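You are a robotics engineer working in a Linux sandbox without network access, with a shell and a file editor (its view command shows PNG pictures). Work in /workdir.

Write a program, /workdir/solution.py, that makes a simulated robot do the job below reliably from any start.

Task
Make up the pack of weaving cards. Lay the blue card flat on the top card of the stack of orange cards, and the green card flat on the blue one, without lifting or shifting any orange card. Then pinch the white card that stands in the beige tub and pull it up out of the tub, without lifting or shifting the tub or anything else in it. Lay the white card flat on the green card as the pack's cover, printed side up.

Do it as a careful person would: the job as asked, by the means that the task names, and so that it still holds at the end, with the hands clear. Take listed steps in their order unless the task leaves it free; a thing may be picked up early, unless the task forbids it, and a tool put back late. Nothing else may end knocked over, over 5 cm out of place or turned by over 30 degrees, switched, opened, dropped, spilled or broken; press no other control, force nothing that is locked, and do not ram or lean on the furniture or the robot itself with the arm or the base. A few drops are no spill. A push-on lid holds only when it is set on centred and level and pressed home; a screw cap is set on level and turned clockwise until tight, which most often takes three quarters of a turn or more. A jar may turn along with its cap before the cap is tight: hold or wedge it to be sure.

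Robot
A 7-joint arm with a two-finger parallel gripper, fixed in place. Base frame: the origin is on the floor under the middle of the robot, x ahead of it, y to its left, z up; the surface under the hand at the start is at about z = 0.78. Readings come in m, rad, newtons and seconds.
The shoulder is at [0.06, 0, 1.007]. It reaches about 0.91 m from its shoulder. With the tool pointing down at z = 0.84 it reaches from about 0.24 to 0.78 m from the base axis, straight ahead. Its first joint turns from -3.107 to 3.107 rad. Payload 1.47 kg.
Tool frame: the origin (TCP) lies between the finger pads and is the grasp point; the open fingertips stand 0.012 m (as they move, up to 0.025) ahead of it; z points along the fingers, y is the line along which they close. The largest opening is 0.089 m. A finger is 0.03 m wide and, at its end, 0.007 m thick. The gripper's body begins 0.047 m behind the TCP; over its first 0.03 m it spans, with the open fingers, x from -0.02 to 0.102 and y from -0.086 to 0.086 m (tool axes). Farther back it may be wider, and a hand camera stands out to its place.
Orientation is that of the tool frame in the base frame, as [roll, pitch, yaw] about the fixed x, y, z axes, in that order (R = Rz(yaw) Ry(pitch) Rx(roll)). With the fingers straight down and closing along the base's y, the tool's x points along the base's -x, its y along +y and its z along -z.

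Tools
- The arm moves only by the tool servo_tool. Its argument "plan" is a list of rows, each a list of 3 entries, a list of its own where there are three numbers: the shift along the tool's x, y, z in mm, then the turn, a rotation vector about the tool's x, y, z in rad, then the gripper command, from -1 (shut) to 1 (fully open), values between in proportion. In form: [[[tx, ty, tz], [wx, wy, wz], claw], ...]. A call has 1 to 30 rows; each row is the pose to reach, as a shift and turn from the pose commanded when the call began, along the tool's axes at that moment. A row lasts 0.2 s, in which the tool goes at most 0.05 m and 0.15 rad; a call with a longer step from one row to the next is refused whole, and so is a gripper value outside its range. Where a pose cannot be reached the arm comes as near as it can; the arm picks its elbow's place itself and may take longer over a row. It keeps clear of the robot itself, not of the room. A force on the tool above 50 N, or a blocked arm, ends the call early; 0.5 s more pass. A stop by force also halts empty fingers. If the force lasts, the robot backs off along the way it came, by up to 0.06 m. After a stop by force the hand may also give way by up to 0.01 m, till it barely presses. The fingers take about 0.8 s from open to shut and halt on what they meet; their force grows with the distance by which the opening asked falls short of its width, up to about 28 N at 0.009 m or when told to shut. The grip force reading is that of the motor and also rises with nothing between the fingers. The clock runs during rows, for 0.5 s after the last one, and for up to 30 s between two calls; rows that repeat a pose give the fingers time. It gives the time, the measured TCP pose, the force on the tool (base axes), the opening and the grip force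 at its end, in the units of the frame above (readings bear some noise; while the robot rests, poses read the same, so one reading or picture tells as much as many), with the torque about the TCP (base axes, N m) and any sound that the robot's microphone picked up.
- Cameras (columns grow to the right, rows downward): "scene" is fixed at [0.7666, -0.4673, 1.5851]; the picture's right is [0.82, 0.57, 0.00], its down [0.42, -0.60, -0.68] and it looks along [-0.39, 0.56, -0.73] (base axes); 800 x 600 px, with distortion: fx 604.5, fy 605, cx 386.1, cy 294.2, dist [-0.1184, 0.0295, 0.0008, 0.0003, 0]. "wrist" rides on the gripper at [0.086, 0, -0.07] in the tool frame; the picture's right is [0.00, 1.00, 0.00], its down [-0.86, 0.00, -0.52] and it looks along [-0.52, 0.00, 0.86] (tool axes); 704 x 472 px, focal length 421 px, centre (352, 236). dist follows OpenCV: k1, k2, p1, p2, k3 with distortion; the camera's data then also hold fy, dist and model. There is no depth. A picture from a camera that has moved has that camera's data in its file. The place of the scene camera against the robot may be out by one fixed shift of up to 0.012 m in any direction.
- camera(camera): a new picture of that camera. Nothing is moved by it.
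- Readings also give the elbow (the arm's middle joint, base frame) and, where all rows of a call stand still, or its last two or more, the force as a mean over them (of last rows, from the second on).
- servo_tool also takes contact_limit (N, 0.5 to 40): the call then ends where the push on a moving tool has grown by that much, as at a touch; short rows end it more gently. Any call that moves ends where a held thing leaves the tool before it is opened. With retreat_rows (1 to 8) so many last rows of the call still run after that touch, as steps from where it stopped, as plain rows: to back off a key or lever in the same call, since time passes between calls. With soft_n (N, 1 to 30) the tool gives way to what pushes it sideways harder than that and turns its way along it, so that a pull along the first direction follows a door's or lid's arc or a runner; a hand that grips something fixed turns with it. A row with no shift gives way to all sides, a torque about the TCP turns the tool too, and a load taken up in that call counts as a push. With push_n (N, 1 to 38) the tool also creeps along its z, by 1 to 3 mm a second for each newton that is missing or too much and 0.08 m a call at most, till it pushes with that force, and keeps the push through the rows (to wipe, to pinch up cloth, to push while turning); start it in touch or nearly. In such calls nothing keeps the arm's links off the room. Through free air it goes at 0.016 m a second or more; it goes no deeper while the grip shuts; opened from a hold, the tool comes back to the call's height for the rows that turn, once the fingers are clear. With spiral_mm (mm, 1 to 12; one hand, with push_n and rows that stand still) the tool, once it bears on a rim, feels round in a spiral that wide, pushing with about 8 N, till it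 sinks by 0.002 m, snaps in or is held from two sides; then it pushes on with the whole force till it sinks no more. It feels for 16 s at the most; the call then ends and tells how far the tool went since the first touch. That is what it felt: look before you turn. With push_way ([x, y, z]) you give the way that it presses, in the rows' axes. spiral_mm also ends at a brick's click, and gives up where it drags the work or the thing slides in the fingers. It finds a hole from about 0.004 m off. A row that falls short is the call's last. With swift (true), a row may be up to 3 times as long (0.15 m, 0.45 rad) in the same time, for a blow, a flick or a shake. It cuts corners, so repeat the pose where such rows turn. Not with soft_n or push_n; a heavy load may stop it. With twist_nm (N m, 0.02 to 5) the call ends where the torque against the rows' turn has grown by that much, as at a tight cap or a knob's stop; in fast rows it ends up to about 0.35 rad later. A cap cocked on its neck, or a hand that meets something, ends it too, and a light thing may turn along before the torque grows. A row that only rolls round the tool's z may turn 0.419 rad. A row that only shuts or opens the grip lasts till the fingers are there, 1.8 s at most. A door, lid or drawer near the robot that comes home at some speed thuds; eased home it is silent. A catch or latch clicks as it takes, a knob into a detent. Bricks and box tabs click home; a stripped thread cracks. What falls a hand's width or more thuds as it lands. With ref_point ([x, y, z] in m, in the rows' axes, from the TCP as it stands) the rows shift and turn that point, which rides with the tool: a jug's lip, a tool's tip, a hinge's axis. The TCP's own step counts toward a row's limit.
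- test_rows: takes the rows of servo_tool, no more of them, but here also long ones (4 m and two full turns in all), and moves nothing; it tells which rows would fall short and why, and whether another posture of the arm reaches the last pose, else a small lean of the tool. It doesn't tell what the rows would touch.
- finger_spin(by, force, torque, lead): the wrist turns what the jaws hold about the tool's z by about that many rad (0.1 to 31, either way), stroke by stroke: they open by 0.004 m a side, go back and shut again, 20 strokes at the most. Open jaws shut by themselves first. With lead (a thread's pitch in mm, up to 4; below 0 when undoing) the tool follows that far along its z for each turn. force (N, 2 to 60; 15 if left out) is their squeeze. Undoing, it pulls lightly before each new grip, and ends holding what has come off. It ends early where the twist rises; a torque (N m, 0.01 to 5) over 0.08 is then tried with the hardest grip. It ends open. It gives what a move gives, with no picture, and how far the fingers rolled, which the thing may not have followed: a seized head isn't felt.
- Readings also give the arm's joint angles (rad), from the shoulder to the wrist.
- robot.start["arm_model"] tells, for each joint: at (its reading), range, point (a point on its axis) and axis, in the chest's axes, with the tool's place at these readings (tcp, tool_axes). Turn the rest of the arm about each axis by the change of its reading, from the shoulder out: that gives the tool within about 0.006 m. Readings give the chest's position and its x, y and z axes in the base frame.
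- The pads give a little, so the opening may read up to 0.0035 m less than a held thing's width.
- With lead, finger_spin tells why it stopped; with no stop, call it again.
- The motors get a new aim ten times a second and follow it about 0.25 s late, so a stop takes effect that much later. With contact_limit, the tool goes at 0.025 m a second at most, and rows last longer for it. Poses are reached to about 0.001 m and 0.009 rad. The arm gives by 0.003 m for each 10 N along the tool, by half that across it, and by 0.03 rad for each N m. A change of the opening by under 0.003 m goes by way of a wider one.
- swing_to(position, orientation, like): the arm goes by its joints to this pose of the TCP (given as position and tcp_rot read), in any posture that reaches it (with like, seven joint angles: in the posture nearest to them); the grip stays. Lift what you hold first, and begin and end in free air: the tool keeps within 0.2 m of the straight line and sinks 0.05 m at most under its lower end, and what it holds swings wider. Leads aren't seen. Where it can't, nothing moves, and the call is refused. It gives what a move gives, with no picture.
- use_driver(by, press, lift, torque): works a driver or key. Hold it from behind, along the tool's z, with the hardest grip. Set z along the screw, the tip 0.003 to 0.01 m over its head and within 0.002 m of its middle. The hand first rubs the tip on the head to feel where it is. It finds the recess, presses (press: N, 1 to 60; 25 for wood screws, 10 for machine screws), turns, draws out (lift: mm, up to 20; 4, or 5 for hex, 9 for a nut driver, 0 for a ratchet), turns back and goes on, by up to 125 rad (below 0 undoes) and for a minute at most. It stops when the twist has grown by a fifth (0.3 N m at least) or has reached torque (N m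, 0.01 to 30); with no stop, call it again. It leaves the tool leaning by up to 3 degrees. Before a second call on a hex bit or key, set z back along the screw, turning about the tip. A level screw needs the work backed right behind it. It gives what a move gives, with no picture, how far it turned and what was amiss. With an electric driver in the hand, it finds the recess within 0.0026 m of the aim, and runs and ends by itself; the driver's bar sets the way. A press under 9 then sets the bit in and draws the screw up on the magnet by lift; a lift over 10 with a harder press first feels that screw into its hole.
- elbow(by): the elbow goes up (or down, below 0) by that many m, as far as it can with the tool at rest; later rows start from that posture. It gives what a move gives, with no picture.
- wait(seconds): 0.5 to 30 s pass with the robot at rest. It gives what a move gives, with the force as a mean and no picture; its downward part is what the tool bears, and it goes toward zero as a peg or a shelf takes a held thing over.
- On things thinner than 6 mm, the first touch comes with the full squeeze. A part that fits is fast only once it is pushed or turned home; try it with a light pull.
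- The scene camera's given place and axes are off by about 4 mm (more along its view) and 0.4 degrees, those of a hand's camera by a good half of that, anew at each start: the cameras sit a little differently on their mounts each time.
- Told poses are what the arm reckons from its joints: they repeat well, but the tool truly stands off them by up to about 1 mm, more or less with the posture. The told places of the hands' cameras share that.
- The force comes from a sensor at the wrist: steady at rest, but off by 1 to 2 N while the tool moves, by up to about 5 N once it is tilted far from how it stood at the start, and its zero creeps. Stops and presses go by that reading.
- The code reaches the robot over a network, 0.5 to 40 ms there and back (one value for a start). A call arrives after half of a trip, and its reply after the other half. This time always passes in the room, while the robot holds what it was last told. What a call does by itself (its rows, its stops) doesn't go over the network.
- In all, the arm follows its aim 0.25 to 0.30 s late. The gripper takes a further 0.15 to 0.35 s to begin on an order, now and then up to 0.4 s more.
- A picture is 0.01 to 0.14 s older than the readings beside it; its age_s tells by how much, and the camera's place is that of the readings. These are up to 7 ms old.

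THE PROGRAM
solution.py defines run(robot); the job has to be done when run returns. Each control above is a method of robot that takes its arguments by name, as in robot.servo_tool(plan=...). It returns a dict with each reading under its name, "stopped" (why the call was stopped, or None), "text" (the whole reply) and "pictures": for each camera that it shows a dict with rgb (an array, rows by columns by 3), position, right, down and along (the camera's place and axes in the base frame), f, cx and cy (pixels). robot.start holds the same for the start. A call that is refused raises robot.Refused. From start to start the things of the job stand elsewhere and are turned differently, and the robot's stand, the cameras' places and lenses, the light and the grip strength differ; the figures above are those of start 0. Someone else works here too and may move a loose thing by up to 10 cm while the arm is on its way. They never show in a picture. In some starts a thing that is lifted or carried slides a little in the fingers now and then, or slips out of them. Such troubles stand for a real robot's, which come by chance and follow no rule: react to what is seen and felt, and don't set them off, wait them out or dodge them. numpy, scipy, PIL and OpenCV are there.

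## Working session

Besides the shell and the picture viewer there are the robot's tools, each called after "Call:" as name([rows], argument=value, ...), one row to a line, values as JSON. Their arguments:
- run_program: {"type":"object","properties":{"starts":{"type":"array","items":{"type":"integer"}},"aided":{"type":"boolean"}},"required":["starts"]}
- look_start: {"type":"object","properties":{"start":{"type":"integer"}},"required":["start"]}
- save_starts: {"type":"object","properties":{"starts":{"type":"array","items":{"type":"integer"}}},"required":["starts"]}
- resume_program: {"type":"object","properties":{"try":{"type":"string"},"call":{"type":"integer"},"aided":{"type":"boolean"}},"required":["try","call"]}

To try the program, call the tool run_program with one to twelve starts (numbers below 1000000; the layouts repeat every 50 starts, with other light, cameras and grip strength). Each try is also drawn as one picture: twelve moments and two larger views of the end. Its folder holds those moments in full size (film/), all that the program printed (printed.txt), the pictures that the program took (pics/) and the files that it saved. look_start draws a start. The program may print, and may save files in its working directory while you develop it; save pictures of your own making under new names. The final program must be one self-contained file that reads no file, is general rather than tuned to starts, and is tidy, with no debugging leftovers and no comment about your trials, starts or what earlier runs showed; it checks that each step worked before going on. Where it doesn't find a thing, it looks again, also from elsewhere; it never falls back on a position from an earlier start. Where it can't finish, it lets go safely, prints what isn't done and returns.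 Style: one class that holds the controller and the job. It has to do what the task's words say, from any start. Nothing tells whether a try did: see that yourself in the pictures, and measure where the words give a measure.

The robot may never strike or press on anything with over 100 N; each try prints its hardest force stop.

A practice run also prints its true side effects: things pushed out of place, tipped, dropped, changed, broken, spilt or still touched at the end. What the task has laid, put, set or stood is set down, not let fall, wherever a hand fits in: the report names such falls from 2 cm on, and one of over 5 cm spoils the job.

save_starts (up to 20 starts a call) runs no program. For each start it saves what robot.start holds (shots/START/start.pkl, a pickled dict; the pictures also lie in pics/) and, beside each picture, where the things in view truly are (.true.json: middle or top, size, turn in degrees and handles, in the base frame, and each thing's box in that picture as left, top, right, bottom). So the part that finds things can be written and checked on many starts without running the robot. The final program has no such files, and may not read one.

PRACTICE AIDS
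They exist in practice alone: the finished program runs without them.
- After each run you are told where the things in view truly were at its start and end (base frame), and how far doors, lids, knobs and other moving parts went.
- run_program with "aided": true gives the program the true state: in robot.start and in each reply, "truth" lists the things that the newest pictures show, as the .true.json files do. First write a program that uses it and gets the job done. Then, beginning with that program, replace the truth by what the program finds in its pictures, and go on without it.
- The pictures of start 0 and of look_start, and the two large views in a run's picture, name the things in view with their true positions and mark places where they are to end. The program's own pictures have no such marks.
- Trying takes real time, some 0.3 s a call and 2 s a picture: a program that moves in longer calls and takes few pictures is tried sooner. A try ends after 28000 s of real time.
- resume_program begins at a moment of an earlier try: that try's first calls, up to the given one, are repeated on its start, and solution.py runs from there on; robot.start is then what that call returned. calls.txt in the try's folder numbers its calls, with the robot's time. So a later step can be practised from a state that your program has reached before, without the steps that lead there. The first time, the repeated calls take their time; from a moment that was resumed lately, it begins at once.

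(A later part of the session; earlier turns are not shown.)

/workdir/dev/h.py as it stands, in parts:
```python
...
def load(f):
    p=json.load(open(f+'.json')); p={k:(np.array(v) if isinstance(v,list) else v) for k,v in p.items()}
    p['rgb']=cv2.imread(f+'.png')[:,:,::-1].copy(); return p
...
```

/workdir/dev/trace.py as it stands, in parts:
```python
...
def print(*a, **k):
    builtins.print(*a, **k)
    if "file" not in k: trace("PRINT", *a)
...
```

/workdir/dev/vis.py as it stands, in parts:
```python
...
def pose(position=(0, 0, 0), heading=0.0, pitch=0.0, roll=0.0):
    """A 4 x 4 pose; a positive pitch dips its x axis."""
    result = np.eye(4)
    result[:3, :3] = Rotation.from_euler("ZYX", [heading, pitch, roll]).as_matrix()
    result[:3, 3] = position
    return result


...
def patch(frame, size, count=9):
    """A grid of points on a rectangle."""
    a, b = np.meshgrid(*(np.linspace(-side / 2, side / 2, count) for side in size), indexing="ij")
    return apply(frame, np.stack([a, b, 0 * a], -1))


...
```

```bash
cd /workdir/dev; cat job.py | tail -n +331; echo ------; cat trace.py; cat build.sh; cat dat.py; cat t_l.py; cat sum.py; ls /workdir /workdir/dev
```

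```text
        level = self.table + CARD_THICKNESS + tip_ahead(STANCE)
        hover = hand((*place, level + (0.004 if self.touched else 0.015)), heading)
        self.move(self.raised(hover, LOOK_HEIGHT), shifted(hover, (0, 0, 0.015)), opening=STANCE)
        if self.feel(hover) and self.touched:
            raise Setback("something stands in the fingers' way")
        for _ in range(3):
            if self.send([self.tool] * 8, push_n=PRESS_FORCE):
                break
            if self.force[2] > PRESS_FORCE / 2:
                if not self.touched:
                    self.table = self.tool[2, 3] - tip_ahead(self.opening) - CARD_THICKNESS
                    self.touched = True
                return
        raise Setback("the fingers have found no hold on the card")

    def stroke(self, places, turn, grasp):
        """Slides and turns a card under the fingertips, which press on it grasp off its middle."""
        heading = self.pressing_heading(places + grasp, turn)
        self.press(places[0] + grasp, heading)
        start = self.tool
        poses = []
        for place, angle in zip(places[1:], np.linspace(0, turn, len(places))[1:]):
            poses.append(pose((*place, 0), angle) @ pose((*-places[0], 0)) @ start)
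        self.send(poses, push_n=PRESS_FORCE)
        self.send(self.between(self.tool, shifted(self.tool, (0, 0, 0.008)), 0.002))
        self.move(self.raised(self.tool, LOOK_HEIGHT))

    def slide_to_edge(self, name):
        """Slides a card until it lies square to the table's edge and overhangs it."""
        period = np.pi if name == "white" else np.pi / 2
        wanted = COVER_INSET if name == "white" else CARD_INSET
        for _ in range(24):
            picture = self.locate(name)
            if apart(self.loose[name], self.pack) < 0.25 and self.overlap(name, self.loose[name]) > 0.15:
                raise Stuck(f"the {name} card lies on other things, which sliding it would drag along")
            middle = self.loose[name][:3, 3]
            if self.inset(middle) < 0.06 and abs(middle[1]) > 0.27:
                self.measure_edge([picture], middle)
            inset, inward = self.inset(middle), self.edge[:2, 0]
            skew = wrap(heading_of(self.edge) - heading_of(self.loose[name]), period)
            route = self.route_to_edge(name)
            in_berth = inset < 0.06 and abs((route[-1] - middle[:2]) @ self.edge[:2, 1]) < 0.025
            trace(name, "at", middle, "inset %.1f skew %.1f" % (inset * 1000, np.degrees(skew)), "berth", route[-1], "table %.4f" % self.table, "overlap %.2f" % self.overlap(name, self.loose[name]))
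            if in_berth and abs(skew) < np.radians(3) and abs(inset - wanted) < 0.0025:
                return
            route = np.array([middle[:2]] if in_berth else [middle[:2], *route[2:-1], route[-1]])
            end = route[-1] + inward * (wanted - self.inset(np.r_[route[-1], self.table]))
            length = np.linalg.norm(np.diff([*route, end], axis=0), axis=1).sum()
            spare = abs(skew) * TURNING_RUN - length
            if abs(skew) > np.radians(2) and spare > 0:
                route = np.array([*route, route[-1] + inward * (spare / 2 + 0.003)])
            places = resampled([*route, end], 0.004, 0.12)
            run = np.linalg.norm(np.diff(places, axis=0), axis=1).sum()
            turn = np.clip(skew / 0.85, -run / TURNING_RUN, run / TURNING_RUN)
            self.stroke(places, turn, 0.008 * inward * (self.inset(np.r_[places[-1], self.table]) < 0.03))
        raise Setback("the card does not come to the edge")

    # ------------------------------------------------------- picking and laying

    def pinch(self, card, size):
        """Closes on a card's two sides, and makes sure that it is between the fingers."""
        self.grip(size[1] - SQUEEZE)
        trace("pinch %.4f of %.4f" % (self.opening, size[1]), self.force)
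        if abs(self.opening - size[1]) > 0.0035:
            raise Setback("the fingers have missed it")
        self.held = (np.linalg.inv(self.tool) @ card, size)

    def holding(self):
        return self.held is not None and self.opening > self.held[1][1] - 0.0045

    def check_hold(self, name):
        """Sees how the card sits in the fingers; returns the picture."""
        seat, size = self.held
        picture = self.look()
        if not self.holding():
            raise Setback("it is not in the fingers")
        card, quality = find_held_card(picture, name, self.tool @ seat, size)
        d = np.linalg.inv(self.tool @ seat) @ card
        trace("hold", d[:3, 3] * 1000, np.degrees(Rotation.from_matrix(d[:3, :3]).as_rotvec()), "q %.2f w %.4f" % (quality, self.opening))
        if quality < 0.65:
            raise Setback("its place in the fingers is unclear")
        self.held = (np.linalg.inv(self.tool) @ card, size)
        return picture

    def holding_at(self, card):
        """The tool pose that puts the held card into this frame."""
        return card @ np.linalg.inv(self.held[0])

    def take_from_edge(self, name):
        period = np.pi if name == "white" else np.pi / 2
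        card, size = squared((self.loose[name], size_of(name)), heading_of(self.edge), period)
        opening = min(size[1] + 0.016, FULL_OPENING)
        beside = apply(card, [(0, s * (opening / 2 + 0.008), 0) for s in (1, -1)])
        goal = pinch_pose(card, -self.inset(beside).max() - EDGE_GAP, CARD_LEAN, size[1], 0.004)
        self.swing(goal)
        self.move(self.raised(goal, LOOK_HEIGHT), opening=opening)
        self.move(shifted(goal, (0, 0, 0.05)))
        seen, quality = fit_card(self.look(), name, self.loose[name], LYING)
        trace("before pinch", (seen - card)[:3, 3] * 1000, "q %.2f" % quality)
        if quality < 0.6 or apart(seen, card) > 0.005:
            raise Setback("it has moved")
        goal, card = (shifted(frame, (seen - card)[:3, 3]) for frame in (goal, card))
        self.move(shifted(goal, (0, 0, 0.018)))
        if self.feel(goal):
            raise Setback("the fingers have met the table")
        self.pinch(card, size)
        self.move(shifted(self.tool, (0, 0, 0.018)), step=0.005)
        inside = shifted(card, 0.04 * self.edge[:3, 0] + (0, 0, CARRY_HEIGHT))
        self.move(self.holding_at(inside), step=0.015)
        if card[1, 3] < max(self.tub[1, 3], 0) + 0.1:
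            self.line_up()

    def tub_grasp(self, cover):
        """The deepest pinch on the standing white card that stays over the rim, and whether it does."""
        for depth in np.arange(0.024, 0.006, -0.001):
            goal = pinch_pose(cover, depth - COVER[0] / 2, COVER_LEAN, COVER[1])
            if lowest_fingertip(goal, COVER[1]) > self.table + TUB_HEIGHT + 0.0025:
                return goal, True
        return goal, False

    def hover_over_tub(self):
        """Brings the open fingers over the white card in the tub; returns that card, if it is there."""
        picture = self.locate_tub()
        cover, quality = find_standing_cover(picture, self.tub)
        trace("cover", cover[:3, 3], np.degrees([heading_of(cover), tilt_of(cover)]), "q %.2f" % quality, shows_print(picture, cover))
        if quality < 0.6:
            return None
        goal, _ = self.tub_grasp(cover)
        self.swing(goal)
        for _ in range(3):
            self.travel(shifted(goal, (0, 0, 0.045)), FULL_OPENING)
            picture = self.look()
            cover, quality = refit_standing_cover(picture, cover)
            trace("cover close", cover[:3, 3], "q %.2f" % quality, np.degrees(tilt_of(cover)), shows_print(picture, cover))
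            if quality < 0.75 or not shows_print(picture, cover):
                return None
            aimed, (goal, _) = goal, self.tub_grasp(cover)
            if np.linalg.norm((goal - aimed)[:3, 3]) < 0.005:
                break
        return cover

    def take_from_tub(self, cover):
        goal, over_rim = self.tub_grasp(cover)
        if not over_rim:
            raise Setback("too little of it stands over the rim")
        self.move(shifted(goal, (0, 0, 0.025)))
        if self.feel(goal, 3.0):
            raise Setback("the fingers have met the tub")
        self.pinch(cover, COVER)
        self.move(shifted(self.tool, (0, 0, 0.02)), step=0.005)
        self.move(shifted(self.tool, (0, 0, 0.095)), step=0.015)
        self.check_hold("white")
        self.line_up()

    def line_up(self):
        """Takes a held card, over everything, to where it faces the pack from short of the chart."""
        self.swing(hand(self.pack[:3, 3] - 0.32 * self.pack[:3, 0], heading_of(self.pack), CARD_LEAN / 2))

    def carry(self, name):
        """Brings the held card over the pack: low, clear of the tub, and over as little clutter as may be."""
        heading = heading_of(self.pack)
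        height = COVER_CARRY_HEIGHT if name == "white" else CARRY_HEIGHT
        start = (self.tool @ self.held[0])[:3, 3]
        high = start[2] > self.table + TUB_HEIGHT
        behind, room = self.tub[:3, 3] + 0.04 * unit(heading), 0.2
        aside = np.abs((GRID - self.pack[:2, 3]) @ self.pack[:2, 1])
        cost = 1 + np.clip((0.07 - self.clearance) / 0.03, 0, 1) * (1 + aside / 0.02)
        if not high:
            cost += 3 * crowding(distance_from(behind), room)
        route = cheapest_route(start, cost, 1e3 * distance_from(self.pack[:3, 3]))
        places = resampled([start[:2], *route[2:-2], self.pack[:2, 3]], 0.024)[1:]
        # Where the hand lines up with the arm, a dip keeps the wrist bent so that it doesn't flip.
        dips = CARRY_DIP * np.interp(heading - bearing(places.T), (-0.15, -0.03, 0.15, 0.35), (0, 1, 1, 0))
        goals = [self.holding_at(pose((*place, self.table + height), heading, dip * (name != "white")))
                 for place, dip in zip(places, dips)]
        if high:
            blocked = np.flatnonzero(np.linalg.norm(places[:-1] - behind[:2], axis=1) < room)
            goals = goals[blocked[-1] + 1 if len(blocked) else 0:]
            goals.insert(0, self.raised(goals[0], self.tool[2, 3] - self.table))
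        self.move(*goals, step=0.03)
        self.check_hold(name)

    def laying_pose(self):
        """The tool that rests the held card's front on the pack, with the hand clear of the pack."""
        straddles = self.held[1][1] > max(CARD) + 0.01
        floor = self.table + 0.004 if straddles else self.pack[2, 3] + 0.0005
        for dip in np.radians(np.arange(0, 12.1 if straddles else 18.1, 0.5)):
            card = self.pack @ pose((CARD[0] / 2, 0, CARD_THICKNESS + 0.0007), 0, dip) @ pose((-CARD[0] / 2, 0, 0))
            goal = self.holding_at(card)
            lacking = floor - lowest_fingertip(goal, self.opening, 0 if straddles else 0.002)
            if lacking < 0 and tilt_of(goal @ DOWN) < GREATEST_LEAN:
                break
        trace("dip %.1f lacking %.1f" % (np.degrees(dip), lacking * 1000))
        return shifted(goal, (0, 0, max(lacking, 0)))

    def set_down(self, name):
        self.move(shifted(self.laying_pose(), (0, 0, 0.012)), step=0.02)
        self.check_hold(name)
        goal = self.laying_pose()
        touched = self.feel(goal, 2.5)
        trace("down", touched, (self.tool - goal)[:3, 3] * 1000, self.force, self.joints)
        self.release(name)

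    def release(self, name):
        """Opens the fingers, notes where the card is likely to lie, and draws the hand up."""
        seat, size = self.held
        card = self.tool @ seat
        self.loose[name] = pose((*card[:2, 3], self.table + CARD_THICKNESS), heading_of(card))
        self.held = None
        self.grip(min(size[1] + 0.014, FULL_OPENING))
        self.send(self.between(self.tool, shifted(self.tool, (0, 0, 0.025)), 0.008))

    def recover(self, name):
        """Frees the hand after a setback; a card that it still holds is taken up for a new approach."""
        if self.held is not None and not self.holding():
            self.release(name)
        self.send(self.between(self.tool, self.raised(self.tool, SAFE_HEIGHT), 0.02))
        if self.held is not None:
            self.line_up()

    def fetch(self, name):
        cover = self.hover_over_tub() if name == "white" else None
        if cover is not None:
            self.take_from_tub(cover)
        elif name in self.loose:
            self.slide_to_edge(name)
            self.take_from_edge(name)
        else:
            raise Setback("it is not to be seen in the tub")

    def is_laid(self, name):
        """Whether the card, if it was let go near the pack, is seen to lie on it."""
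        if self.held is not None or name not in self.loose or apart(self.loose[name], self.pack) > 0.12:
            return False
        card = self.on_pack(name)
        if card is not None:
            trace("laid", (card - self.pack)[:3, 3] * 1000, np.degrees(wrap(heading_of(card) - heading_of(self.pack), np.pi / 2)))
        if card is not None and apart(card, self.pack) > GREATEST_OFFSET:
            raise Stuck(f"the {name} card lies off the pack's middle")
        return card is not None

    def lay(self, name):
        """Puts one card on the pack, finding it again as often as it gets away."""
        for attempt in range(ATTEMPTS):
            try:
                if attempt:
                    self.recover(name)
                if self.is_laid(name):
                    return
                if self.held is None:
                    self.fetch(name)
                self.check_hold(name)
                self.carry(name)
                self.set_down(name)
                if self.is_laid(name):
                    return
                raise Setback("it is not to be seen on the pack")
            except Setback as setback:
                print(f"The {name} card: {setback}.")
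        raise Stuck(f"the {name} card could not be laid")

    # ------------------------------------------------------------------ the job

    def measure_stack(self):
        """Takes the top orange card's place from close by, with its x axis pointing away from the robot."""
        for _ in range(3):
            self.pack = squared((self.pack, CARD), bearing(self.pack[:3, 3]) / 2, np.pi / 2)[0]
            top = self.on_pack("orange")
            if top is not None:
                self.pack = squared((top, CARD), heading_of(self.pack), np.pi / 2)[0]
                return
            self.survey()
        raise Stuck("the orange stack is not to be seen from close by")

    def make_up(self):
        self.survey()
        self.measure_stack()
        trace("edge", self.edge[:3, 3], "tub", self.tub[:3, 3], "pack", self.pack[:3, 3], np.degrees(heading_of(self.pack)))
        while self.to_lay:
            self.lay(self.to_lay[0])
            del self.loose[self.to_lay.pop(0)]
            self.pack = shifted(self.pack, (0, 0, CARD_THICKNESS))

    def withdraw(self):
        """Puts a card that it still holds down on the barest part of the table, and raises the hand."""
        if self.holding():
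            points = np.dstack([GRID, np.full(GRID.shape[:2], self.table)])
            room = np.minimum.reduce([self.clearance, self.inset(points), distance_from(self.tub[:3, 3]) - 0.15,
                                      0.7 - distance_from(np.zeros(2)), distance_from(np.zeros(2)) - 0.35])
            goal = self.holding_at(pose(points[np.unravel_index(np.argmax(room), room.shape)]))
            self.travel(shifted(goal, (0, 0, 0.04)))
            self.feel(goal)
        if self.held is not None:
            self.release(self.to_lay[0])
        self.send(self.between(self.tool, self.raised(self.tool, SAFE_HEIGHT), 0.03))

    def run(self):
        for stage in (self.make_up, self.withdraw):
            try:
                stage()
            except (Stuck, Setback, self.robot.Refused) as reason:
                print(f"Stopped: {reason}.")
        if self.to_lay:
            print(f"Not done: the pack lacks the {', the '.join(self.to_lay)} card.")
        else:
            print("The pack is made up: blue, green and the white cover.")


def run(robot):
    PackMaker(robot).run()
------


np.set_printoptions(precision=3, suppress=True, linewidth=200)
_T = [0]
def trace(*a):
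    with open("trace.txt", "a") as f: print("%.0f" % _T[0], *a, file=f)
_read = PackMaker.read
def _r(self, reply):
    _T[0] = reply["time_s"]
    if reply.get("stopped") or "out of reach" in reply.get("text", ""): trace("STOP", (reply.get("stopped") or "")[8:62], reply["position"], reply["contact_force"], reply["joint angles"], [l for l in reply["text"].split("\n") if "reach" in l])
    with open("joints.txt", "a") as f: builtins.print("%.1f" % _T[0], reply["position"], reply["joint angles"], reply["elbow"], reply["contact_force"], reply["grip_width"], reply["finger_force"], file=f)
    return _read(self, reply)
PackMaker.read = _r
import builtins
def print(*a, **k):
    builtins.print(*a, **k)
    if "file" not in k: trace("PRINT", *a)
import pickle
_look = PackMaker.look
_L = []
def _l(self):
    p = _look(self)
    _L.append(dict({k: v for k, v in p.items() if k in ("position", "right", "down", "along", "f", "cx", "cy")}, tool=self.tool, opening=self.opening, held=self.held, t=_T[0], table=self.table, pack=self.pack, edge=self.edge, tub=self.tub, loose=dict(self.loose)))
    pickle.dump(_L, open("looks.pkl", "wb"))
    trace("   look", len(_L) - 1) if 0 else None
    return p
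PackMaker.look = _l
def run(robot):
    m = PackMaker(robot); m.run()
    if m.tub is not None: m.look_down(m.tub[:3, 3], 0.25)
cd /workdir/dev && cat vis.py job.py trace.py > ../solution.py && python3 -c "import ast;ast.parse(open('../solution.py').read())"
import sys,pickle,time;sys.path.insert(0,'/workdir/dev')
from vis import *
from mont import mont
np.set_printoptions(precision=2,suppress=True,linewidth=200)
def tool(p,r):
    T=np.eye(4);T[:3,:3]=Rotation.from_euler('xyz',r).as_matrix();T[:3,3]=p;return T
def data(s):
    V,T=pickle.load(open(f'/workdir/dev/data/{s}.pkl','rb'))
    d=pickle.load(open(f'/workdir/shots/{s}/start.pkl','rb'));T0=tool(d['position'],d['tcp_rot'])
    F,q=fit_outline([prepared(d['pictures']['wrist'])],T0,finger_outline(d['grip_width']),(0.005,0.005,0.005,0.004,0.004,0.004),(24,12,5,3,2))
    E=np.linalg.inv(F)@T0;out={}
    for k,v in V.items():
        t=tool(v['tcp'],v['rot']);M=t@E@np.linalg.inv(t);v=dict(v)
        v['position']=apply(M,v['position'])
        for a in('right','down','along'):v[a]=M[:3,:3]@v[a]
        out[k]=prepared(v,t,v['w'])
    return out,T
def draw(im,p,F,o,c=(0,0,255)):
    for a in project(p,apply(F,o[:,0])): cv2.circle(im,tuple(np.int32(np.clip(a,-1e4,1e4)*8+0.5)),8,c,-1,16,3)
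S=[1,2,4,6,13,38]
import glob
def looks(run):
    d=glob.glob(f'/workdir/runs/{run}')[0];L=pickle.load(open(d+'/looks.pkl','rb'));f=sorted(glob.glob(d+'/pics/*wrist.png'))[1:]
    for l,n in zip(L,f): l['file']=n
    return L
def pic(l):
    return prepared(dict(l,rgb=cv2.imread(l['file'])[:,:,::-1].copy()),l['tool'],l['opening'])
from dat import *
fs=sorted(glob.glob(f'/workdir/runs/{sys.argv[1]}/pics/*.png'));a,b=map(int,sys.argv[2].split(':'));fs=fs[a:b or None]
ims=[cv2.resize(cv2.imread(f),(493,330)) for f in fs]
for im,f in zip(ims,fs): cv2.putText(im,f.split('/')[-1],(5,20),0,0.6,(0,255,255),2)
while len(ims)%3: ims.append(0*ims[0])
cv2.imwrite('a.png',np.vstack([np.hstack(ims[i:i+3]) for i in range(0,len(ims),3)]))
import sys,glob,re
for d in sorted(glob.glob('/workdir/runs/%s*'%sys.argv[1]),key=lambda d:int(d.split('start')[1])):
    L=open(d+'/trace.txt').read().split('\n');print('==',d.split('/')[-1],'t',L[-2].split()[0],'strokes',sum(' at [' in l for l in L))
    for l in L:
        if re.search(sys.argv[2] if len(sys.argv)>2 else 'PRINT|STOP',l):print('  ',l[:170])
/workdir:
dev
pics
runs
shots
solution.py
start0

/workdir/dev:
__pycache__
a.png
build.sh
dat.py
data
exp1.py
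exp2.py
exp3.py
exp4.py
h.py
job.py
job_018.py
job_021.py
job_024.py
kin.py
m0.png
m1.png
m2.png
mont.py
stats.py
sum.py
t_c.py
t_cal.py
t_d.py
t_f2.py
t_fing.py
t_h.py
t_hh.py
t_hv.py
t_hw.py
t_l.py
t_m.py
t_mv.py
t_q.py
t_r.py
t_sz.py
t_tub.py
t_v.py
t_w.py
t_wp.py
t_z.py
table.py
trace.py
vis.py
vis_021.py
vis_024.py
w0.png
```

```bash
cd /workdir/dev; ls ../runs | tail -8; ls ../runs/027_start34 ../runs/027_start34/film; cat ../runs/027_start34/printed.txt; cut -c1-200 ../runs/027_start34/trace.txt
```

```text
026_start31
027_start32
027_start33
027_start34
027_start35
027_start36
027_start37
027_start39
../runs/027_start34:
calls.txt
film
film.png
joints.txt
looks.pkl
pics
printed.txt
solution.py
trace.txt

../runs/027_start34/film:
00_0s.png
01_18s.png
02_38s.png
03_58s.png
04_77s.png
05_93s.png
06_123s.png
07_146s.png
08_174s.png
09_205s.png
10_244s.png
11_287s.png
The green card: it has moved.
The pack is made up: blue, green and the white cover.
20 on pack orange [(array([-1.391,  0.103,  0.129]), 0.91)]
20 edge [0.222 0.1   0.78 ] tub [0.327 0.109 0.875] pack [0.699 0.321 0.79 ] 6.517631802603097
25 blue at [0.366 0.399 0.781] inset 144.1 skew -35.2 berth [0.26 0.4 ] table 0.7800 overlap 0.00
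53 blue at [0.266 0.387 0.78 ] inset 45.1 skew -2.1 berth [0.26 0.39] table 0.7795 overlap 0.00
65 blue at [0.231 0.386 0.78 ] inset 10.4 skew 0.4 berth [0.26 0.39] table 0.7795 overlap 0.00
73 blue at [0.228 0.387 0.78 ] inset 7.7 skew 0.0 berth [0.26 0.39] table 0.7795 overlap 0.00
80 before pinch [ 0.484 -0.25   0.   ] q 1.00
84 pinch 0.0579 of 0.0584 [-0.6  0.1 -0.3]
87 hold [-0.279 -0.308  0.725] [ 0.03  -1.768  0.113] q 1.00 w 0.0579
92 hold [ 0.025  0.025 -0.009] [-0.156  0.21  -0.03 ] q 1.00 w 0.0579
92 dip 10.0 lacking -0.4
93 hold [ 0.036 -0.03  -0.011] [ 0.225 -0.12  -0.01 ] q 1.00 w 0.0579
93 dip 9.5 lacking -0.1
94 down False [0.189 0.633 0.123] [-0.3  0.5  0.1] [0.213, 0.74, 0.339, 1.613, -0.826, 0.496, 0.984]
100 on pack blue [(array([-0.475,  0.24 ,  2.023]), 0.8)]
100 laid [-0.475  0.24   2.023] -0.08072698382488915
104 green at [0.497 0.382 0.78 ] inset 276.3 skew -36.7 berth [0.26 0.38] table 0.7795 overlap 0.00
125 green at [0.393 0.362 0.78 ] inset 172.4 skew -1.5 berth [0.26 0.37] table 0.7795 overlap 0.00
146 green at [0.281 0.37  0.78 ] inset 60.5 skew 0.7 berth [0.26 0.37] table 0.7795 overlap 0.00
159 green at [0.232 0.37  0.78 ] inset 11.1 skew 1.7 berth [0.26 0.37] table 0.7795 overlap 0.00
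168 green at [0.231 0.369 0.78 ] inset 10.1 skew 1.5 berth [0.26 0.37] table 0.7795 overlap 0.00
178 green at [0.228 0.37  0.78 ] inset 7.8 skew 0.4 berth [0.26 0.37] table 0.7795 overlap 0.00
184 before pinch [-0.012 -3.275  0.   ] q 0.38
184 PRINT The green card: it has moved.
190 green at [0.28  0.351 0.78 ] inset 59.6 skew 0.1 berth [0.26 0.37] table 0.7795 overlap 0.00
205 green at [0.232 0.35  0.78 ] inset 11.3 skew 1.2 berth [0.26 0.37] table 0.7795 overlap 0.00
213 green at [0.229 0.351 0.78 ] inset 8.2 skew 0.3 berth [0.26 0.37] table 0.7795 overlap 0.00
219 before pinch [ 0.378 -0.061  0.   ] q 1.00
224 pinch 0.0608 of 0.0612 [-0.3  0.5  0.1]
227 hold [-0.099  0.348  1.105] [ 0.182 -0.119  0.107] q 1.00 w 0.0608
232 hold [0.02  0.072 0.035] [-0.33   0.238 -0.093] q 1.00 w 0.0608
232 dip 11.0 lacking -0.2
233 hold [0.069 0.021 0.014] [-0.144  0.053 -0.019] q 0.95 w 0.0608
233 dip 11.0 lacking -0.1
235 down False [ 0.011  0.358 -0.687] [-0.6  0.2 -0.3] [0.131, 0.757, 0.442, 1.62, -0.949, 0.518, 1.054]
240 on pack green [(array([-0.42 ,  0.39 ,  0.223]), 0.96)]
240 laid [-0.42   0.39   0.223] -0.23237876541271582
244 tub [0.78, 0.01, 0.0, 0.01, 0.0]
244 cover [0.351 0.093 0.849] [145.58   59.861] q 1.00 True
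252 cover close [0.348 0.094 0.845] q 1.00 59.59939407252816 True
257 pinch 0.0760 of 0.0764 [ 0.5  0.2 -0.2]
260 hold [ 0.301 -0.263  0.532] [-1.17  -0.407  0.04 ] q 1.00 w 0.0760
265 hold [-0.016  0.089  0.062] [-0.491 -0.013 -0.007] q 0.94 w 0.0760
271 hold [ 0.052 -0.043 -0.018] [ 0.022 -0.011 -0.033] q 1.00 w 0.0760
271 dip 1.5 lacking -0.1
272 hold [0.034 0.001 0.068] [ 0.044  0.087 -0.024] q 1.00 w 0.0760
272 dip 1.5 lacking -0.0
273 down False [ 0.352  0.129 -0.116] [-0.6  0.5 -0.2] [0.152, 0.667, 0.379, 1.805, -1.62, 0.38, 1.749]
278 on pack white [(array([0.647, 0.293, 1.242]), 1.0)]
278 laid [0.647 0.293 1.242] 0.0323270854128491
282 PRINT The pack is made up: blue, green and the white cover.
```

```bash
cd /workdir/dev; ls ../runs/027_start34/pics | head -50; python3 t_l.py 027_start34 2:17
```

```text
000_scene.json
000_scene.png
000_wrist.json
000_wrist.png
003_wrist.json
003_wrist.png
007_wrist.json
007_wrist.png
011_wrist.json
011_wrist.png
014_wrist.json
014_wrist.png
018_wrist.json
018_wrist.png
023_wrist.json
023_wrist.png
035_wrist.json
035_wrist.png
038_wrist.json
038_wrist.png
042_wrist.json
042_wrist.png
053_wrist.json
053_wrist.png
061_wrist.json
061_wrist.png
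067_wrist.json
067_wrist.png
075_wrist.json
075_wrist.png
077_wrist.json
077_wrist.png
080_wrist.json
080_wrist.png
087_wrist.json
087_wrist.png
090_wrist.json
090_wrist.png
101_wrist.json
101_wrist.png
105_wrist.json
105_wrist.png
116_wrist.json
116_wrist.png
120_wrist.json
120_wrist.png
130_wrist.json
130_wrist.png
138_wrist.json
138_wrist.png
```

View /workdir/dev/a.png

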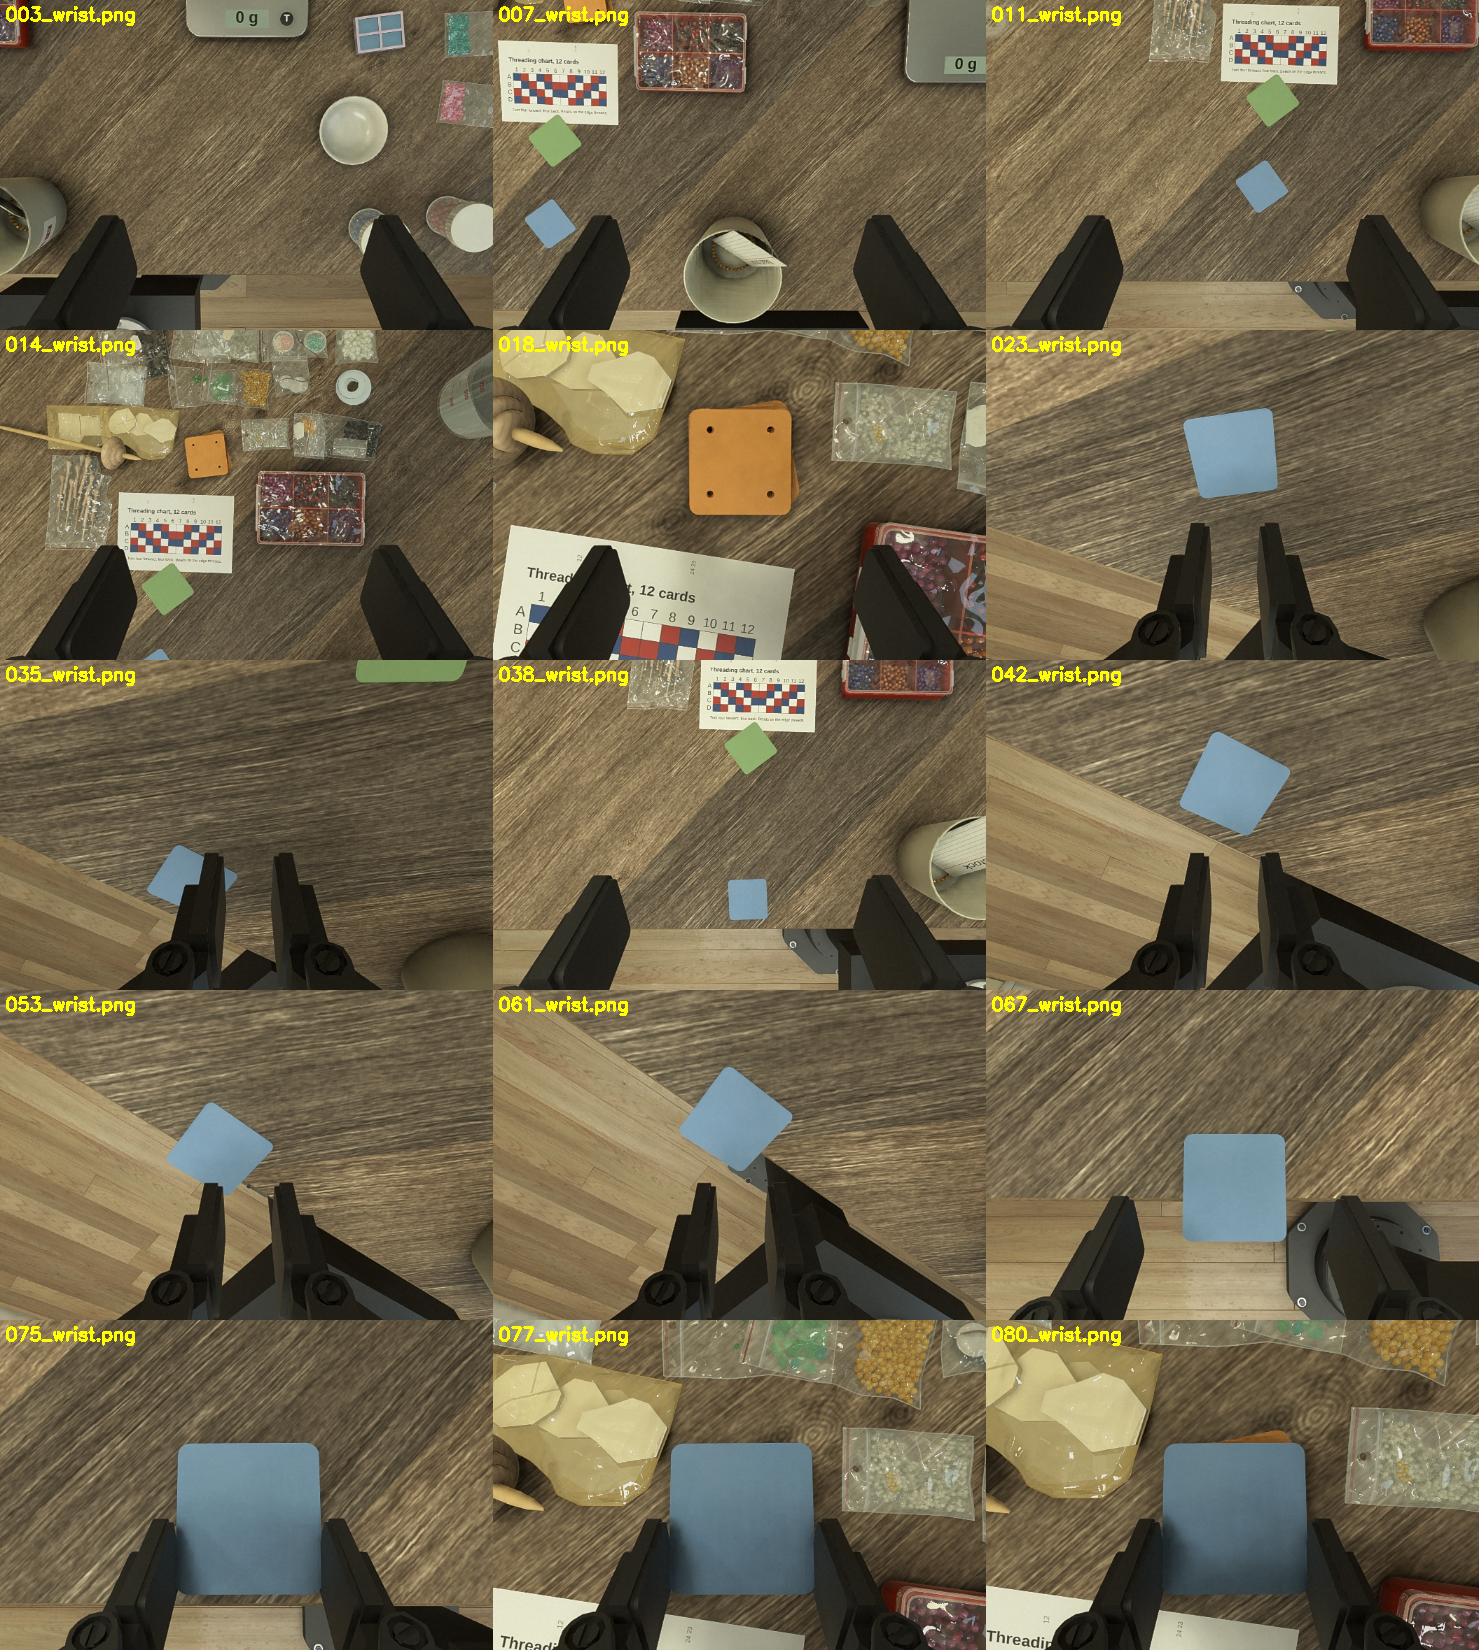

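```bash
cd /workdir/dev; python3 t_l.py 027_start34 17:29; grep -n "" ../runs/027_start34/calls.txt | sed -n 86,120p | cut -c1-170
```

```text
86:86 125.0 s camera
87:87 126.4 s servo_tool
88:88 127.7 s servo_tool
89:89 129.9 s servo_tool
90:90 136.5 s servo_tool
91:91 138.0 s servo_tool
92:92 139.2 s servo_tool
93:93 141.5 s servo_tool
94:94 143.3 s servo_tool
95:95 143.3 s camera
96:96 144.9 s servo_tool
97:97 145.9 s servo_tool
98:98 145.9 s camera
99:99 147.2 s servo_tool
100:100 148.5 s servo_tool
101:101 150.7 s servo_tool
102:102 154.1 s servo_tool
103:103 155.6 s servo_tool
104:104 156.9 s servo_tool
105:105 158.3 s servo_tool
106:106 159.3 s servo_tool
107:107 159.3 s camera
108:108 160.7 s servo_tool
109:109 162.1 s servo_tool
110:110 164.8 s servo_tool
111:111 165.5 s servo_tool
112:112 167.1 s servo_tool
113:113 168.4 s servo_tool
114:114 168.4 s camera
115:115 169.7 s servo_tool
116:116 171.0 s servo_tool
117:117 173.2 s servo_tool
118:118 174.0 s servo_tool
119:119 175.5 s servo_tool
120:120 177.5 s servo_tool
```

View /workdir/dev/a.png

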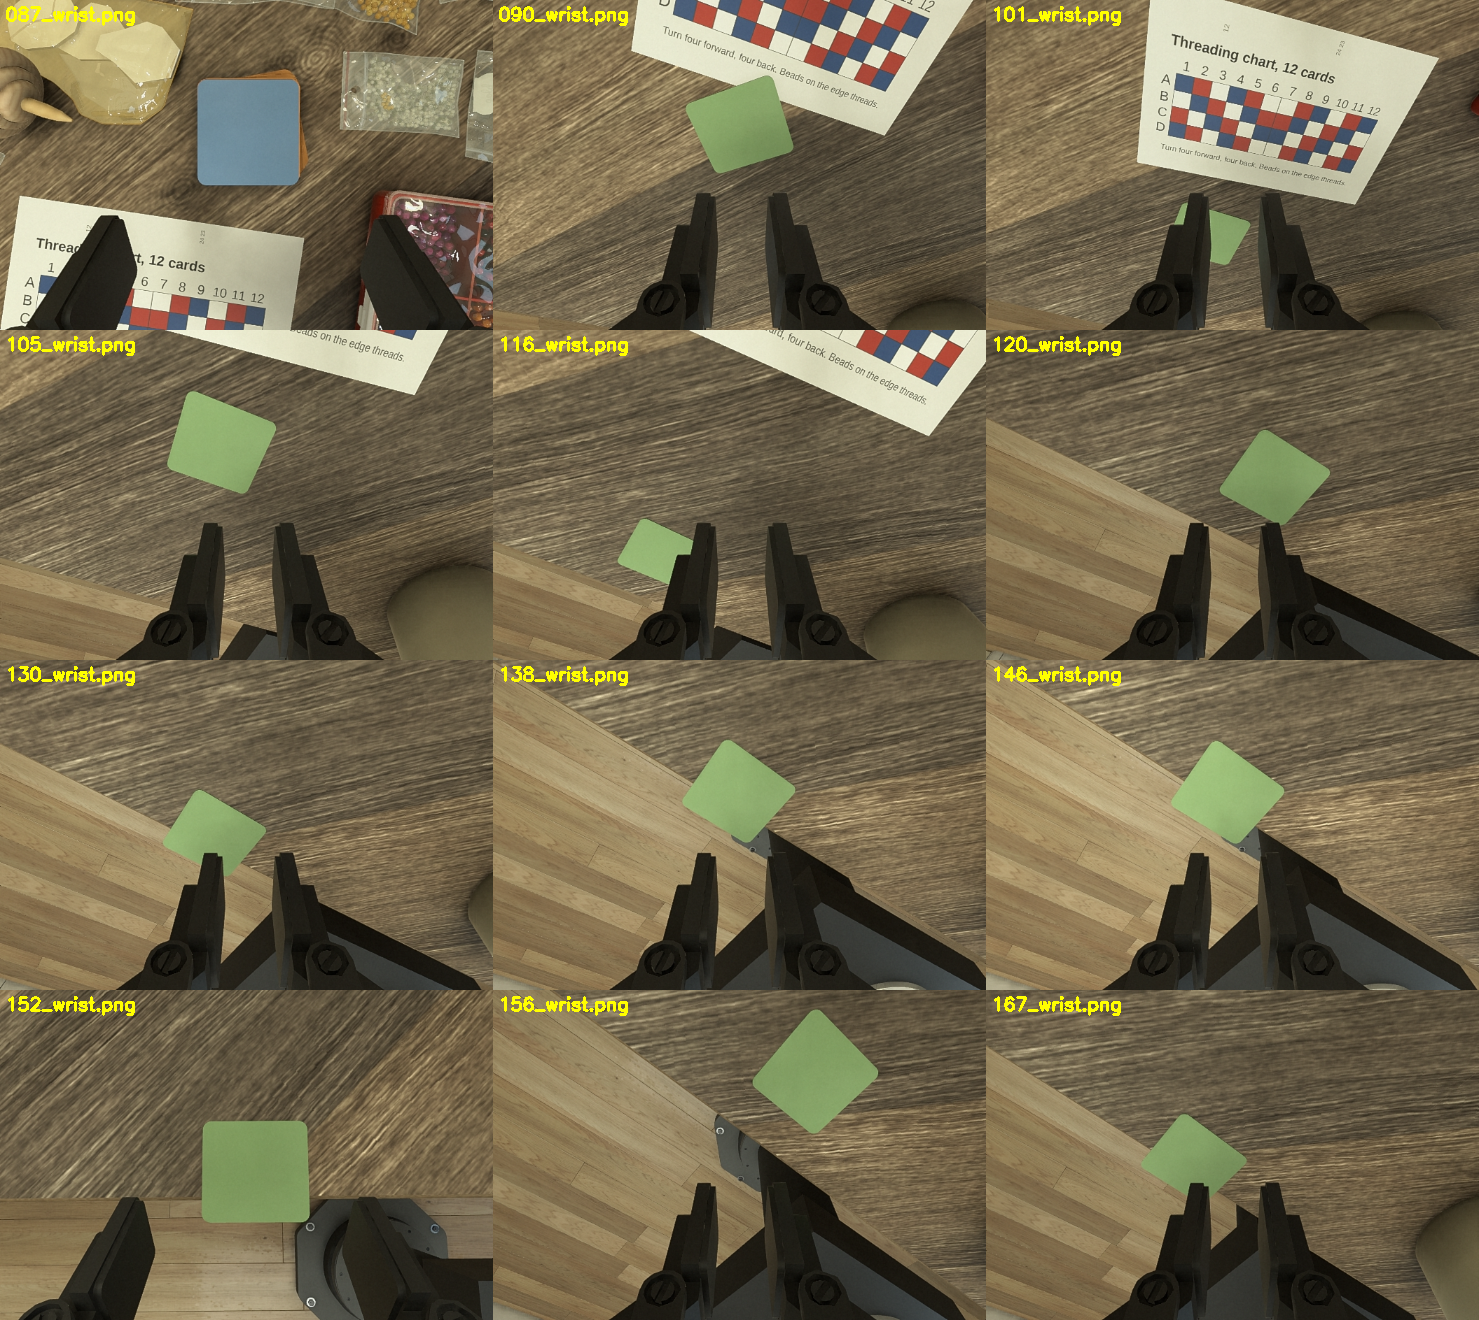

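```bash
cd /workdir; ls shots; ls shots/1 shots/1/pics 2>/dev/null; python3 - <<'E'
import json,glob
f=glob.glob('/workdir/shots/1/**/*scene*.true.json',recursive=True)[0]
d=json.load(open(f));print(type(d)); 
for t in (d if isinstance(d,list) else d.get('things',d)): print(json.dumps(t)[:260])
E
```

```text
0
1
10
11
12
13
14
15
16
17
18
19
2
20
21
22
23
24
25
26
27
28
29
3
30
31
32
33
34
35
36
37
38
39
4
5
6
7
8
9
shots/1:
pics
start.pkl

shots/1/pics:
000_scene.json
000_scene.png
000_scene.true.json
000_wrist.json
000_wrist.png
000_wrist.true.json
<class 'dict'>
{"name": "blue card blank", "centre": [0.392, 0.12, 0.78], "size": [0.058, 0.061, 0.001], "yaw": -155.0, "tilt": 0, "foot_top_z": [0.78, 0.781], "box": [277, 328, 335, 369]}
{"name": "weaving card", "centre": [0.749, 0.271, 0.789], "size": [0.058, 0.061, 0.001], "yaw": -83.0, "tilt": 0, "foot_top_z": [0.789, 0.79], "box": [569, 410, 636, 467]}
{"name": "green card blank", "centre": [0.299, 0.2, 0.78], "size": [0.058, 0.061, 0.001], "yaw": -175.0, "tilt": 0, "foot_top_z": [0.78, 0.781], "box": [280, 268, 336, 305]}
{"name": "pasteboard stock card", "centre": [0.476, 0.259, 0.845], "size": [0.127, 0.076, 0.001], "yaw": -167.0, "tilt": 60, "foot_top_z": [0.79, 0.9], "box": [419, 253, 467, 300]}
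{"name": "waste tub", "centre": [0.45, 0.253, 0.828], "size": [0.124, 0.121, 0.095], "yaw": 103.0, "tilt": 0, "foot_top_z": [0.78, 0.875], "box": [361, 238, 460, 348]}
{"name": "brass bead bangle", "centre": [0.45, 0.253, 0.787], "size": [0.072, 0.072, 0.006], "yaw": 103.0, "tilt": 0, "foot_top_z": [0.784, 0.79]}
{"name": "threading chart", "centre": [0.633, 0.32, 0.78], "corners": [[0.695, 0.406, 0.78], [0.577, 0.41, 0.78], [0.571, 0.234, 0.78], [0.689, 0.23, 0.78]], "top_z": 0.78, "own_corners": [[0.577, 0.41, 0.78], [0.571, 0.234, 0.78], [0.689, 0.23, 0.78], [0.695,
{"name": "bead box lid", "centre": [0.671, 0.123, 0.805], "handles": [[0.672, 0.197, 0.803]], "moves": "turns", "axis": [1.0, -0.02, 0.0], "pivot": [0.669, 0.042, 0.805], "now": -0.0, "shut_open": [0.0, 170.0], "box": [385, 403, 548, 543]}
{"name": "red bead box", "centre": [0.671, 0.12, 0.792], "size": [0.152, 0.102, 0.024], "yaw": -91.0, "tilt": 0, "foot_top_z": [0.78, 0.804], "box": [387, 406, 545, 550]}
{"name": "lace bobbin bag", "centre": [0.679, 0.467, 0.789], "size": [0.102, 0.145, 0.017], "yaw": -90.0, "tilt": 0, "foot_top_z": [0.78, 0.797], "box": [579, 286, 698, 364]}
{"name": "weaving card", "centre": [0.749, 0.271, 0.789], "size": [0.058, 0.061, 0.001], "yaw": -83.0, "tilt": 0, "foot_top_z": [0.788, 0.789], "box": [569, 419, 636, 468]}
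{"name": "weaving card", "centre": [0.749, 0.272, 0.788], "size": [0.058, 0.061, 0.001], "yaw": -83.0, "tilt": 0, "foot_top_z": [0.787, 0.788]}
{"name": "weaving card", "centre": [0.75, 0.271, 0.787], "size": [0.058, 0.061, 0.001], "yaw": -84.0, "tilt": 0, "foot_top_z": [0.787, 0.787], "box": [571, 420, 636, 469]}
```

```bash
cd /workdir/dev; cat exp2.py; echo ----; cat exp3.py; echo ---; cat exp4.py; cat ../runs/027_start34/calls.txt | sed -n 70,86p
```

```text
# test: put the blue card down on the chart once, then recover as usual
_carry = PackMaker.carry
_done = []
def _c(self, name):
    if name == "blue" and not _done:
        _done.append(1)
        k = int(abs(self.tub[0, 3]) * 1000) % 3
        off = [(-0.11, 0.0), (-0.16, 0.02), (-0.085, 0.03)][k]
        pack = self.pack
        self.pack = shifted(pack, (*off, 0)); _carry(self, name); self.pack = pack
        trace("TEST drop at", off)
        self.grip(FULL_OPENING); self.grip(0.05)
        raise Setback("test drop")
    if name == "blue": raise Stuck("test over")
    _carry(self, name)
PackMaker.carry = _c
----

def run(robot):
    m = PackMaker(robot); m.swing(m.viewpoint(VIEWPOINTS[0], SURVEY_HEIGHT)); m.survey(); m.table = 0.7802; m.touched = True
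    m.locate("blue")
    card, size = squared((m.loose["blue"], CARD), 0, np.pi / 2)
    opening = size[1] + 0.012
    goal = hand((*card[:2, 3], m.table + tip_ahead(opening) + 0.004), heading_of(card))
    m.move(m.raised(goal, 0.1), shifted(goal, (0, 0, 0.01)), opening=opening); m.feel(goal)
    for k in range(3):
        m.send([m.tool] * 6, push_n=3.0); print("press", m.tool[2, 3] - tip_ahead(m.opening) - m.table, m.force)
        if m.force[2] > 1.5: break
    m.look()
    for w in (size[1] + 0.006, size[1] + 0.001, size[1] - 0.006):
        m.asked = w; m.send([m.tool] * 6, push_n=3.0); print(w, m.opening, m.tool[2, 3] - tip_ahead(m.opening) - m.table, m.force); m.look()
    m.send(m.between(m.tool, shifted(m.tool, (0, 0, 0.03)), 0.004)); print(m.opening); m.look(); robot.camera(camera="scene")
---

# test: let the white card go once
_line = PackMaker.line_up
_done = []
def _c(self):
    if _done: return _line(self)
    _done.append(1)
    k = MODE[round(self.pack[1, 3] * 20 - 0.42) % 3]
    if k == "half":
        self.move(self.holding_at(pose((0.45, 0.28, self.table + 0.2), 0.5, 0.6)))
    if k == "high": _line(self)
    trace("TEST drop", k)
    self.grip(FULL_OPENING); self.grip(0.05)
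    raise Setback("test drop")
MODE = {1: "tub", 2: "high", 0: "half"}
PackMaker.line_up = _c
def run(robot):
    m = PackMaker(robot); m.to_lay = ["white"]; m.run()
70 99.5 s servo_tool
71 99.6 s camera
72 102.0 s servo_tool
73 103.5 s servo_tool
74 103.5 s camera
75 106.0 s servo_tool
76 107.3 s servo_tool
77 109.5 s servo_tool
78 116.0 s servo_tool
79 117.6 s servo_tool
80 118.8 s servo_tool
81 120.5 s servo_tool
82 121.5 s servo_tool
83 121.5 s camera
84 123.2 s servo_tool
85 124.9 s servo_tool
86 125.0 s camera
```

```bash
cd /workdir; cat > dev/t_ov.py <<'E'
import json,glob,numpy as np,cv2
import sys;sys.path.insert(0,'/workdir/dev')
from vis import *
for s in range(40):
    T={}
    for f in glob.glob(f'/workdir/shots/{s}/pics/*.true.json'):
        d=json.load(open(f))
        for t in d['things']: T.setdefault(t['name'],t)
    ch=np.float32(T['threading chart']['corners'])[:,:2]*1000 if 'threading chart' in T else None
    out=[]
    for n in ('blue card blank','green card blank'):
        if n not in T or ch is None: out.append('?');continue
        t=T[n];P=patch(pose(t['centre'],np.radians(t['yaw'])),(0.058,0.061),21).reshape(-1,3)[:,:2]*1000
        dd=np.array([cv2.pointPolygonTest(ch,tuple(map(float,p)),True) for p in P])
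        out.append('%s %s d %.0f sh %.2f'%(n[:5],t['centre'][:2],dd.max(),(dd>0).mean()))
    st=T['weaving card']['centre'] if 'weaving card' in T else [0,0]
    print(s,out,st[:2],'tub',T['waste tub']['centre'][:2])
E
python3 dev/t_ov.py
```

```text
0 ['?', '?'] [0.749, 0.221] tub [0.399, -0.143]
1 ['blue  [0.392, 0.12] d -181 sh 0.00', 'green [0.299, 0.2] d -245 sh 0.00'] [0.749, 0.271] tub [0.45, 0.253]
2 ['?', '?'] [0.799, 0.221] tub [0.484, -0.12]
3 ['blue  [0.436, 0.4] d -60 sh 0.00', 'green [0.405, 0.244] d -79 sh 0.00'] [0.699, 0.221] tub [0.439, 0.061]
4 ['?', '?'] [0.799, 0.271] tub [0.566, 0.085]
5 ['?', '?'] [0.749, 0.271] tub [0.372, -0.034]
6 ['blue  [0.405, 0.448] d -181 sh 0.00', 'green [0.488, 0.435] d -99 sh 0.00'] [0.799, 0.321] tub [0.543, 0.154]
7 ['blue  [0.386, 0.365] d -199 sh 0.00', 'green [0.507, 0.255] d -86 sh 0.00'] [0.799, 0.221] tub [0.436, -0.162]
8 ['blue  [0.402, 0.369] d -138 sh 0.00', 'green [0.306, -0.036] d -310 sh 0.00'] [0.749, 0.221] tub [0.45, 0.126]
9 ['blue  [0.459, 0.485] d -84 sh 0.00', 'green [0.318, 0.385] d -222 sh 0.00'] [0.749, 0.321] tub [0.521, -0.087]
10 ['?', '?'] [0.699, 0.271] tub [0.42, 0.134]
11 ['?', '?'] [0.699, 0.271] tub [0.391, -0.091]
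12 ['blue  [0.54, 0.389] d -3 sh 0.00', 'green [0.351, 0.347] d -180 sh 0.00'] [0.749, 0.321] tub [0.422, 0.08]
13 ['?', '?'] [0.699, 0.221] tub [0.409, -0.159]
14 ['blue  [0.412, 0.37] d -133 sh 0.00', 'green [0.404, -0.053] d -256 sh 0.00'] [0.749, 0.221] tub [0.617, -0.13]
15 ['?', '?'] [0.749, 0.221] tub [0.452, 0.221]
16 ['blue  [0.401, 0.52] d -171 sh 0.00', 'green [0.501, 0.411] d -35 sh 0.00'] [0.749, 0.271] tub [0.363, 0.095]
17 ['?', '?'] [0.749, 0.221] tub [0.33, -0.064]
18 ['?', '?'] [0.749, 0.221] tub [0.423, -0.204]
19 ['blue  [0.276, 0.362] d -211 sh 0.00', 'green [0.356, 0.012] d -203 sh 0.00'] [0.699, 0.221] tub [0.279, -0.126]
20 ['blue  [0.351, 0.455] d -254 sh 0.00', 'green [0.392, 0.012] d -245 sh 0.00'] [0.799, 0.221] tub [0.548, -0.002]
21 ['?', '?'] [0.699, 0.271] tub [0.272, 0.101]
22 ['?', '?'] [0.799, 0.271] tub [0.512, -0.117]
23 ['?', '?'] [0.749, 0.271] tub [0.489, -0.001]
24 ['blue  [0.277, 0.249] d -204 sh 0.00', 'green [0.33, 0.149] d -153 sh 0.00'] [0.699, 0.221] tub [0.346, -0.219]
25 ['?', '?'] [0.749, 0.271] tub [0.442, -0.068]
26 ['blue  [0.302, 0.594] d -228 sh 0.00', 'green [0.459, 0.363] d -29 sh 0.00'] [0.699, 0.321] tub [0.411, 0.014]
27 ['?', '?'] [0.799, 0.271] tub [0.566, -0.051]
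28 ['?', '?'] [0.749, 0.271] tub [0.395, -0.008]
29 ['blue  [0.517, 0.26] d -30 sh 0.00', 'green [0.372, 0.205] d -174 sh 0.00'] [0.749, 0.321] tub [0.462, -0.088]
30 ['blue  [0.482, 0.446] d -62 sh 0.00', 'green [0.441, 0.213] d -100 sh 0.00'] [0.749, 0.271] tub [0.402, -0.1]
31 ['?', '?'] [0.799, 0.221] tub [0.576, -0.032]
32 ['blue  [0.36, 0.485] d -190 sh 0.00', 'green [0.431, 0.36] d -103 sh 0.00'] [0.749, 0.271] tub [0.423, 0.103]
33 ['?', '?'] [0.749, 0.271] tub [0.459, -0.128]
34 ['?', '?'] [0.699, 0.321] tub [0.327, 0.109]
35 ['?', '?'] [0.799, 0.271] tub [0.401, 0.055]
36 ['?', '?'] [0.699, 0.271] tub [0.415, 0.152]
37 ['blue  [0.493, 0.427] d -44 sh 0.00', 'green [0.295, -0.013] d -328 sh 0.00'] [0.749, 0.271] tub [0.524, -0.117]
38 ['?', '?'] [0.699, 0.271] tub [0.317, 0.061]
39 ['blue  [0.352, 0.437] d -135 sh 0.00', 'green [0.263, 0.038] d -294 sh 0.00'] [0.699, 0.271] tub [0.391, 0.092]
```

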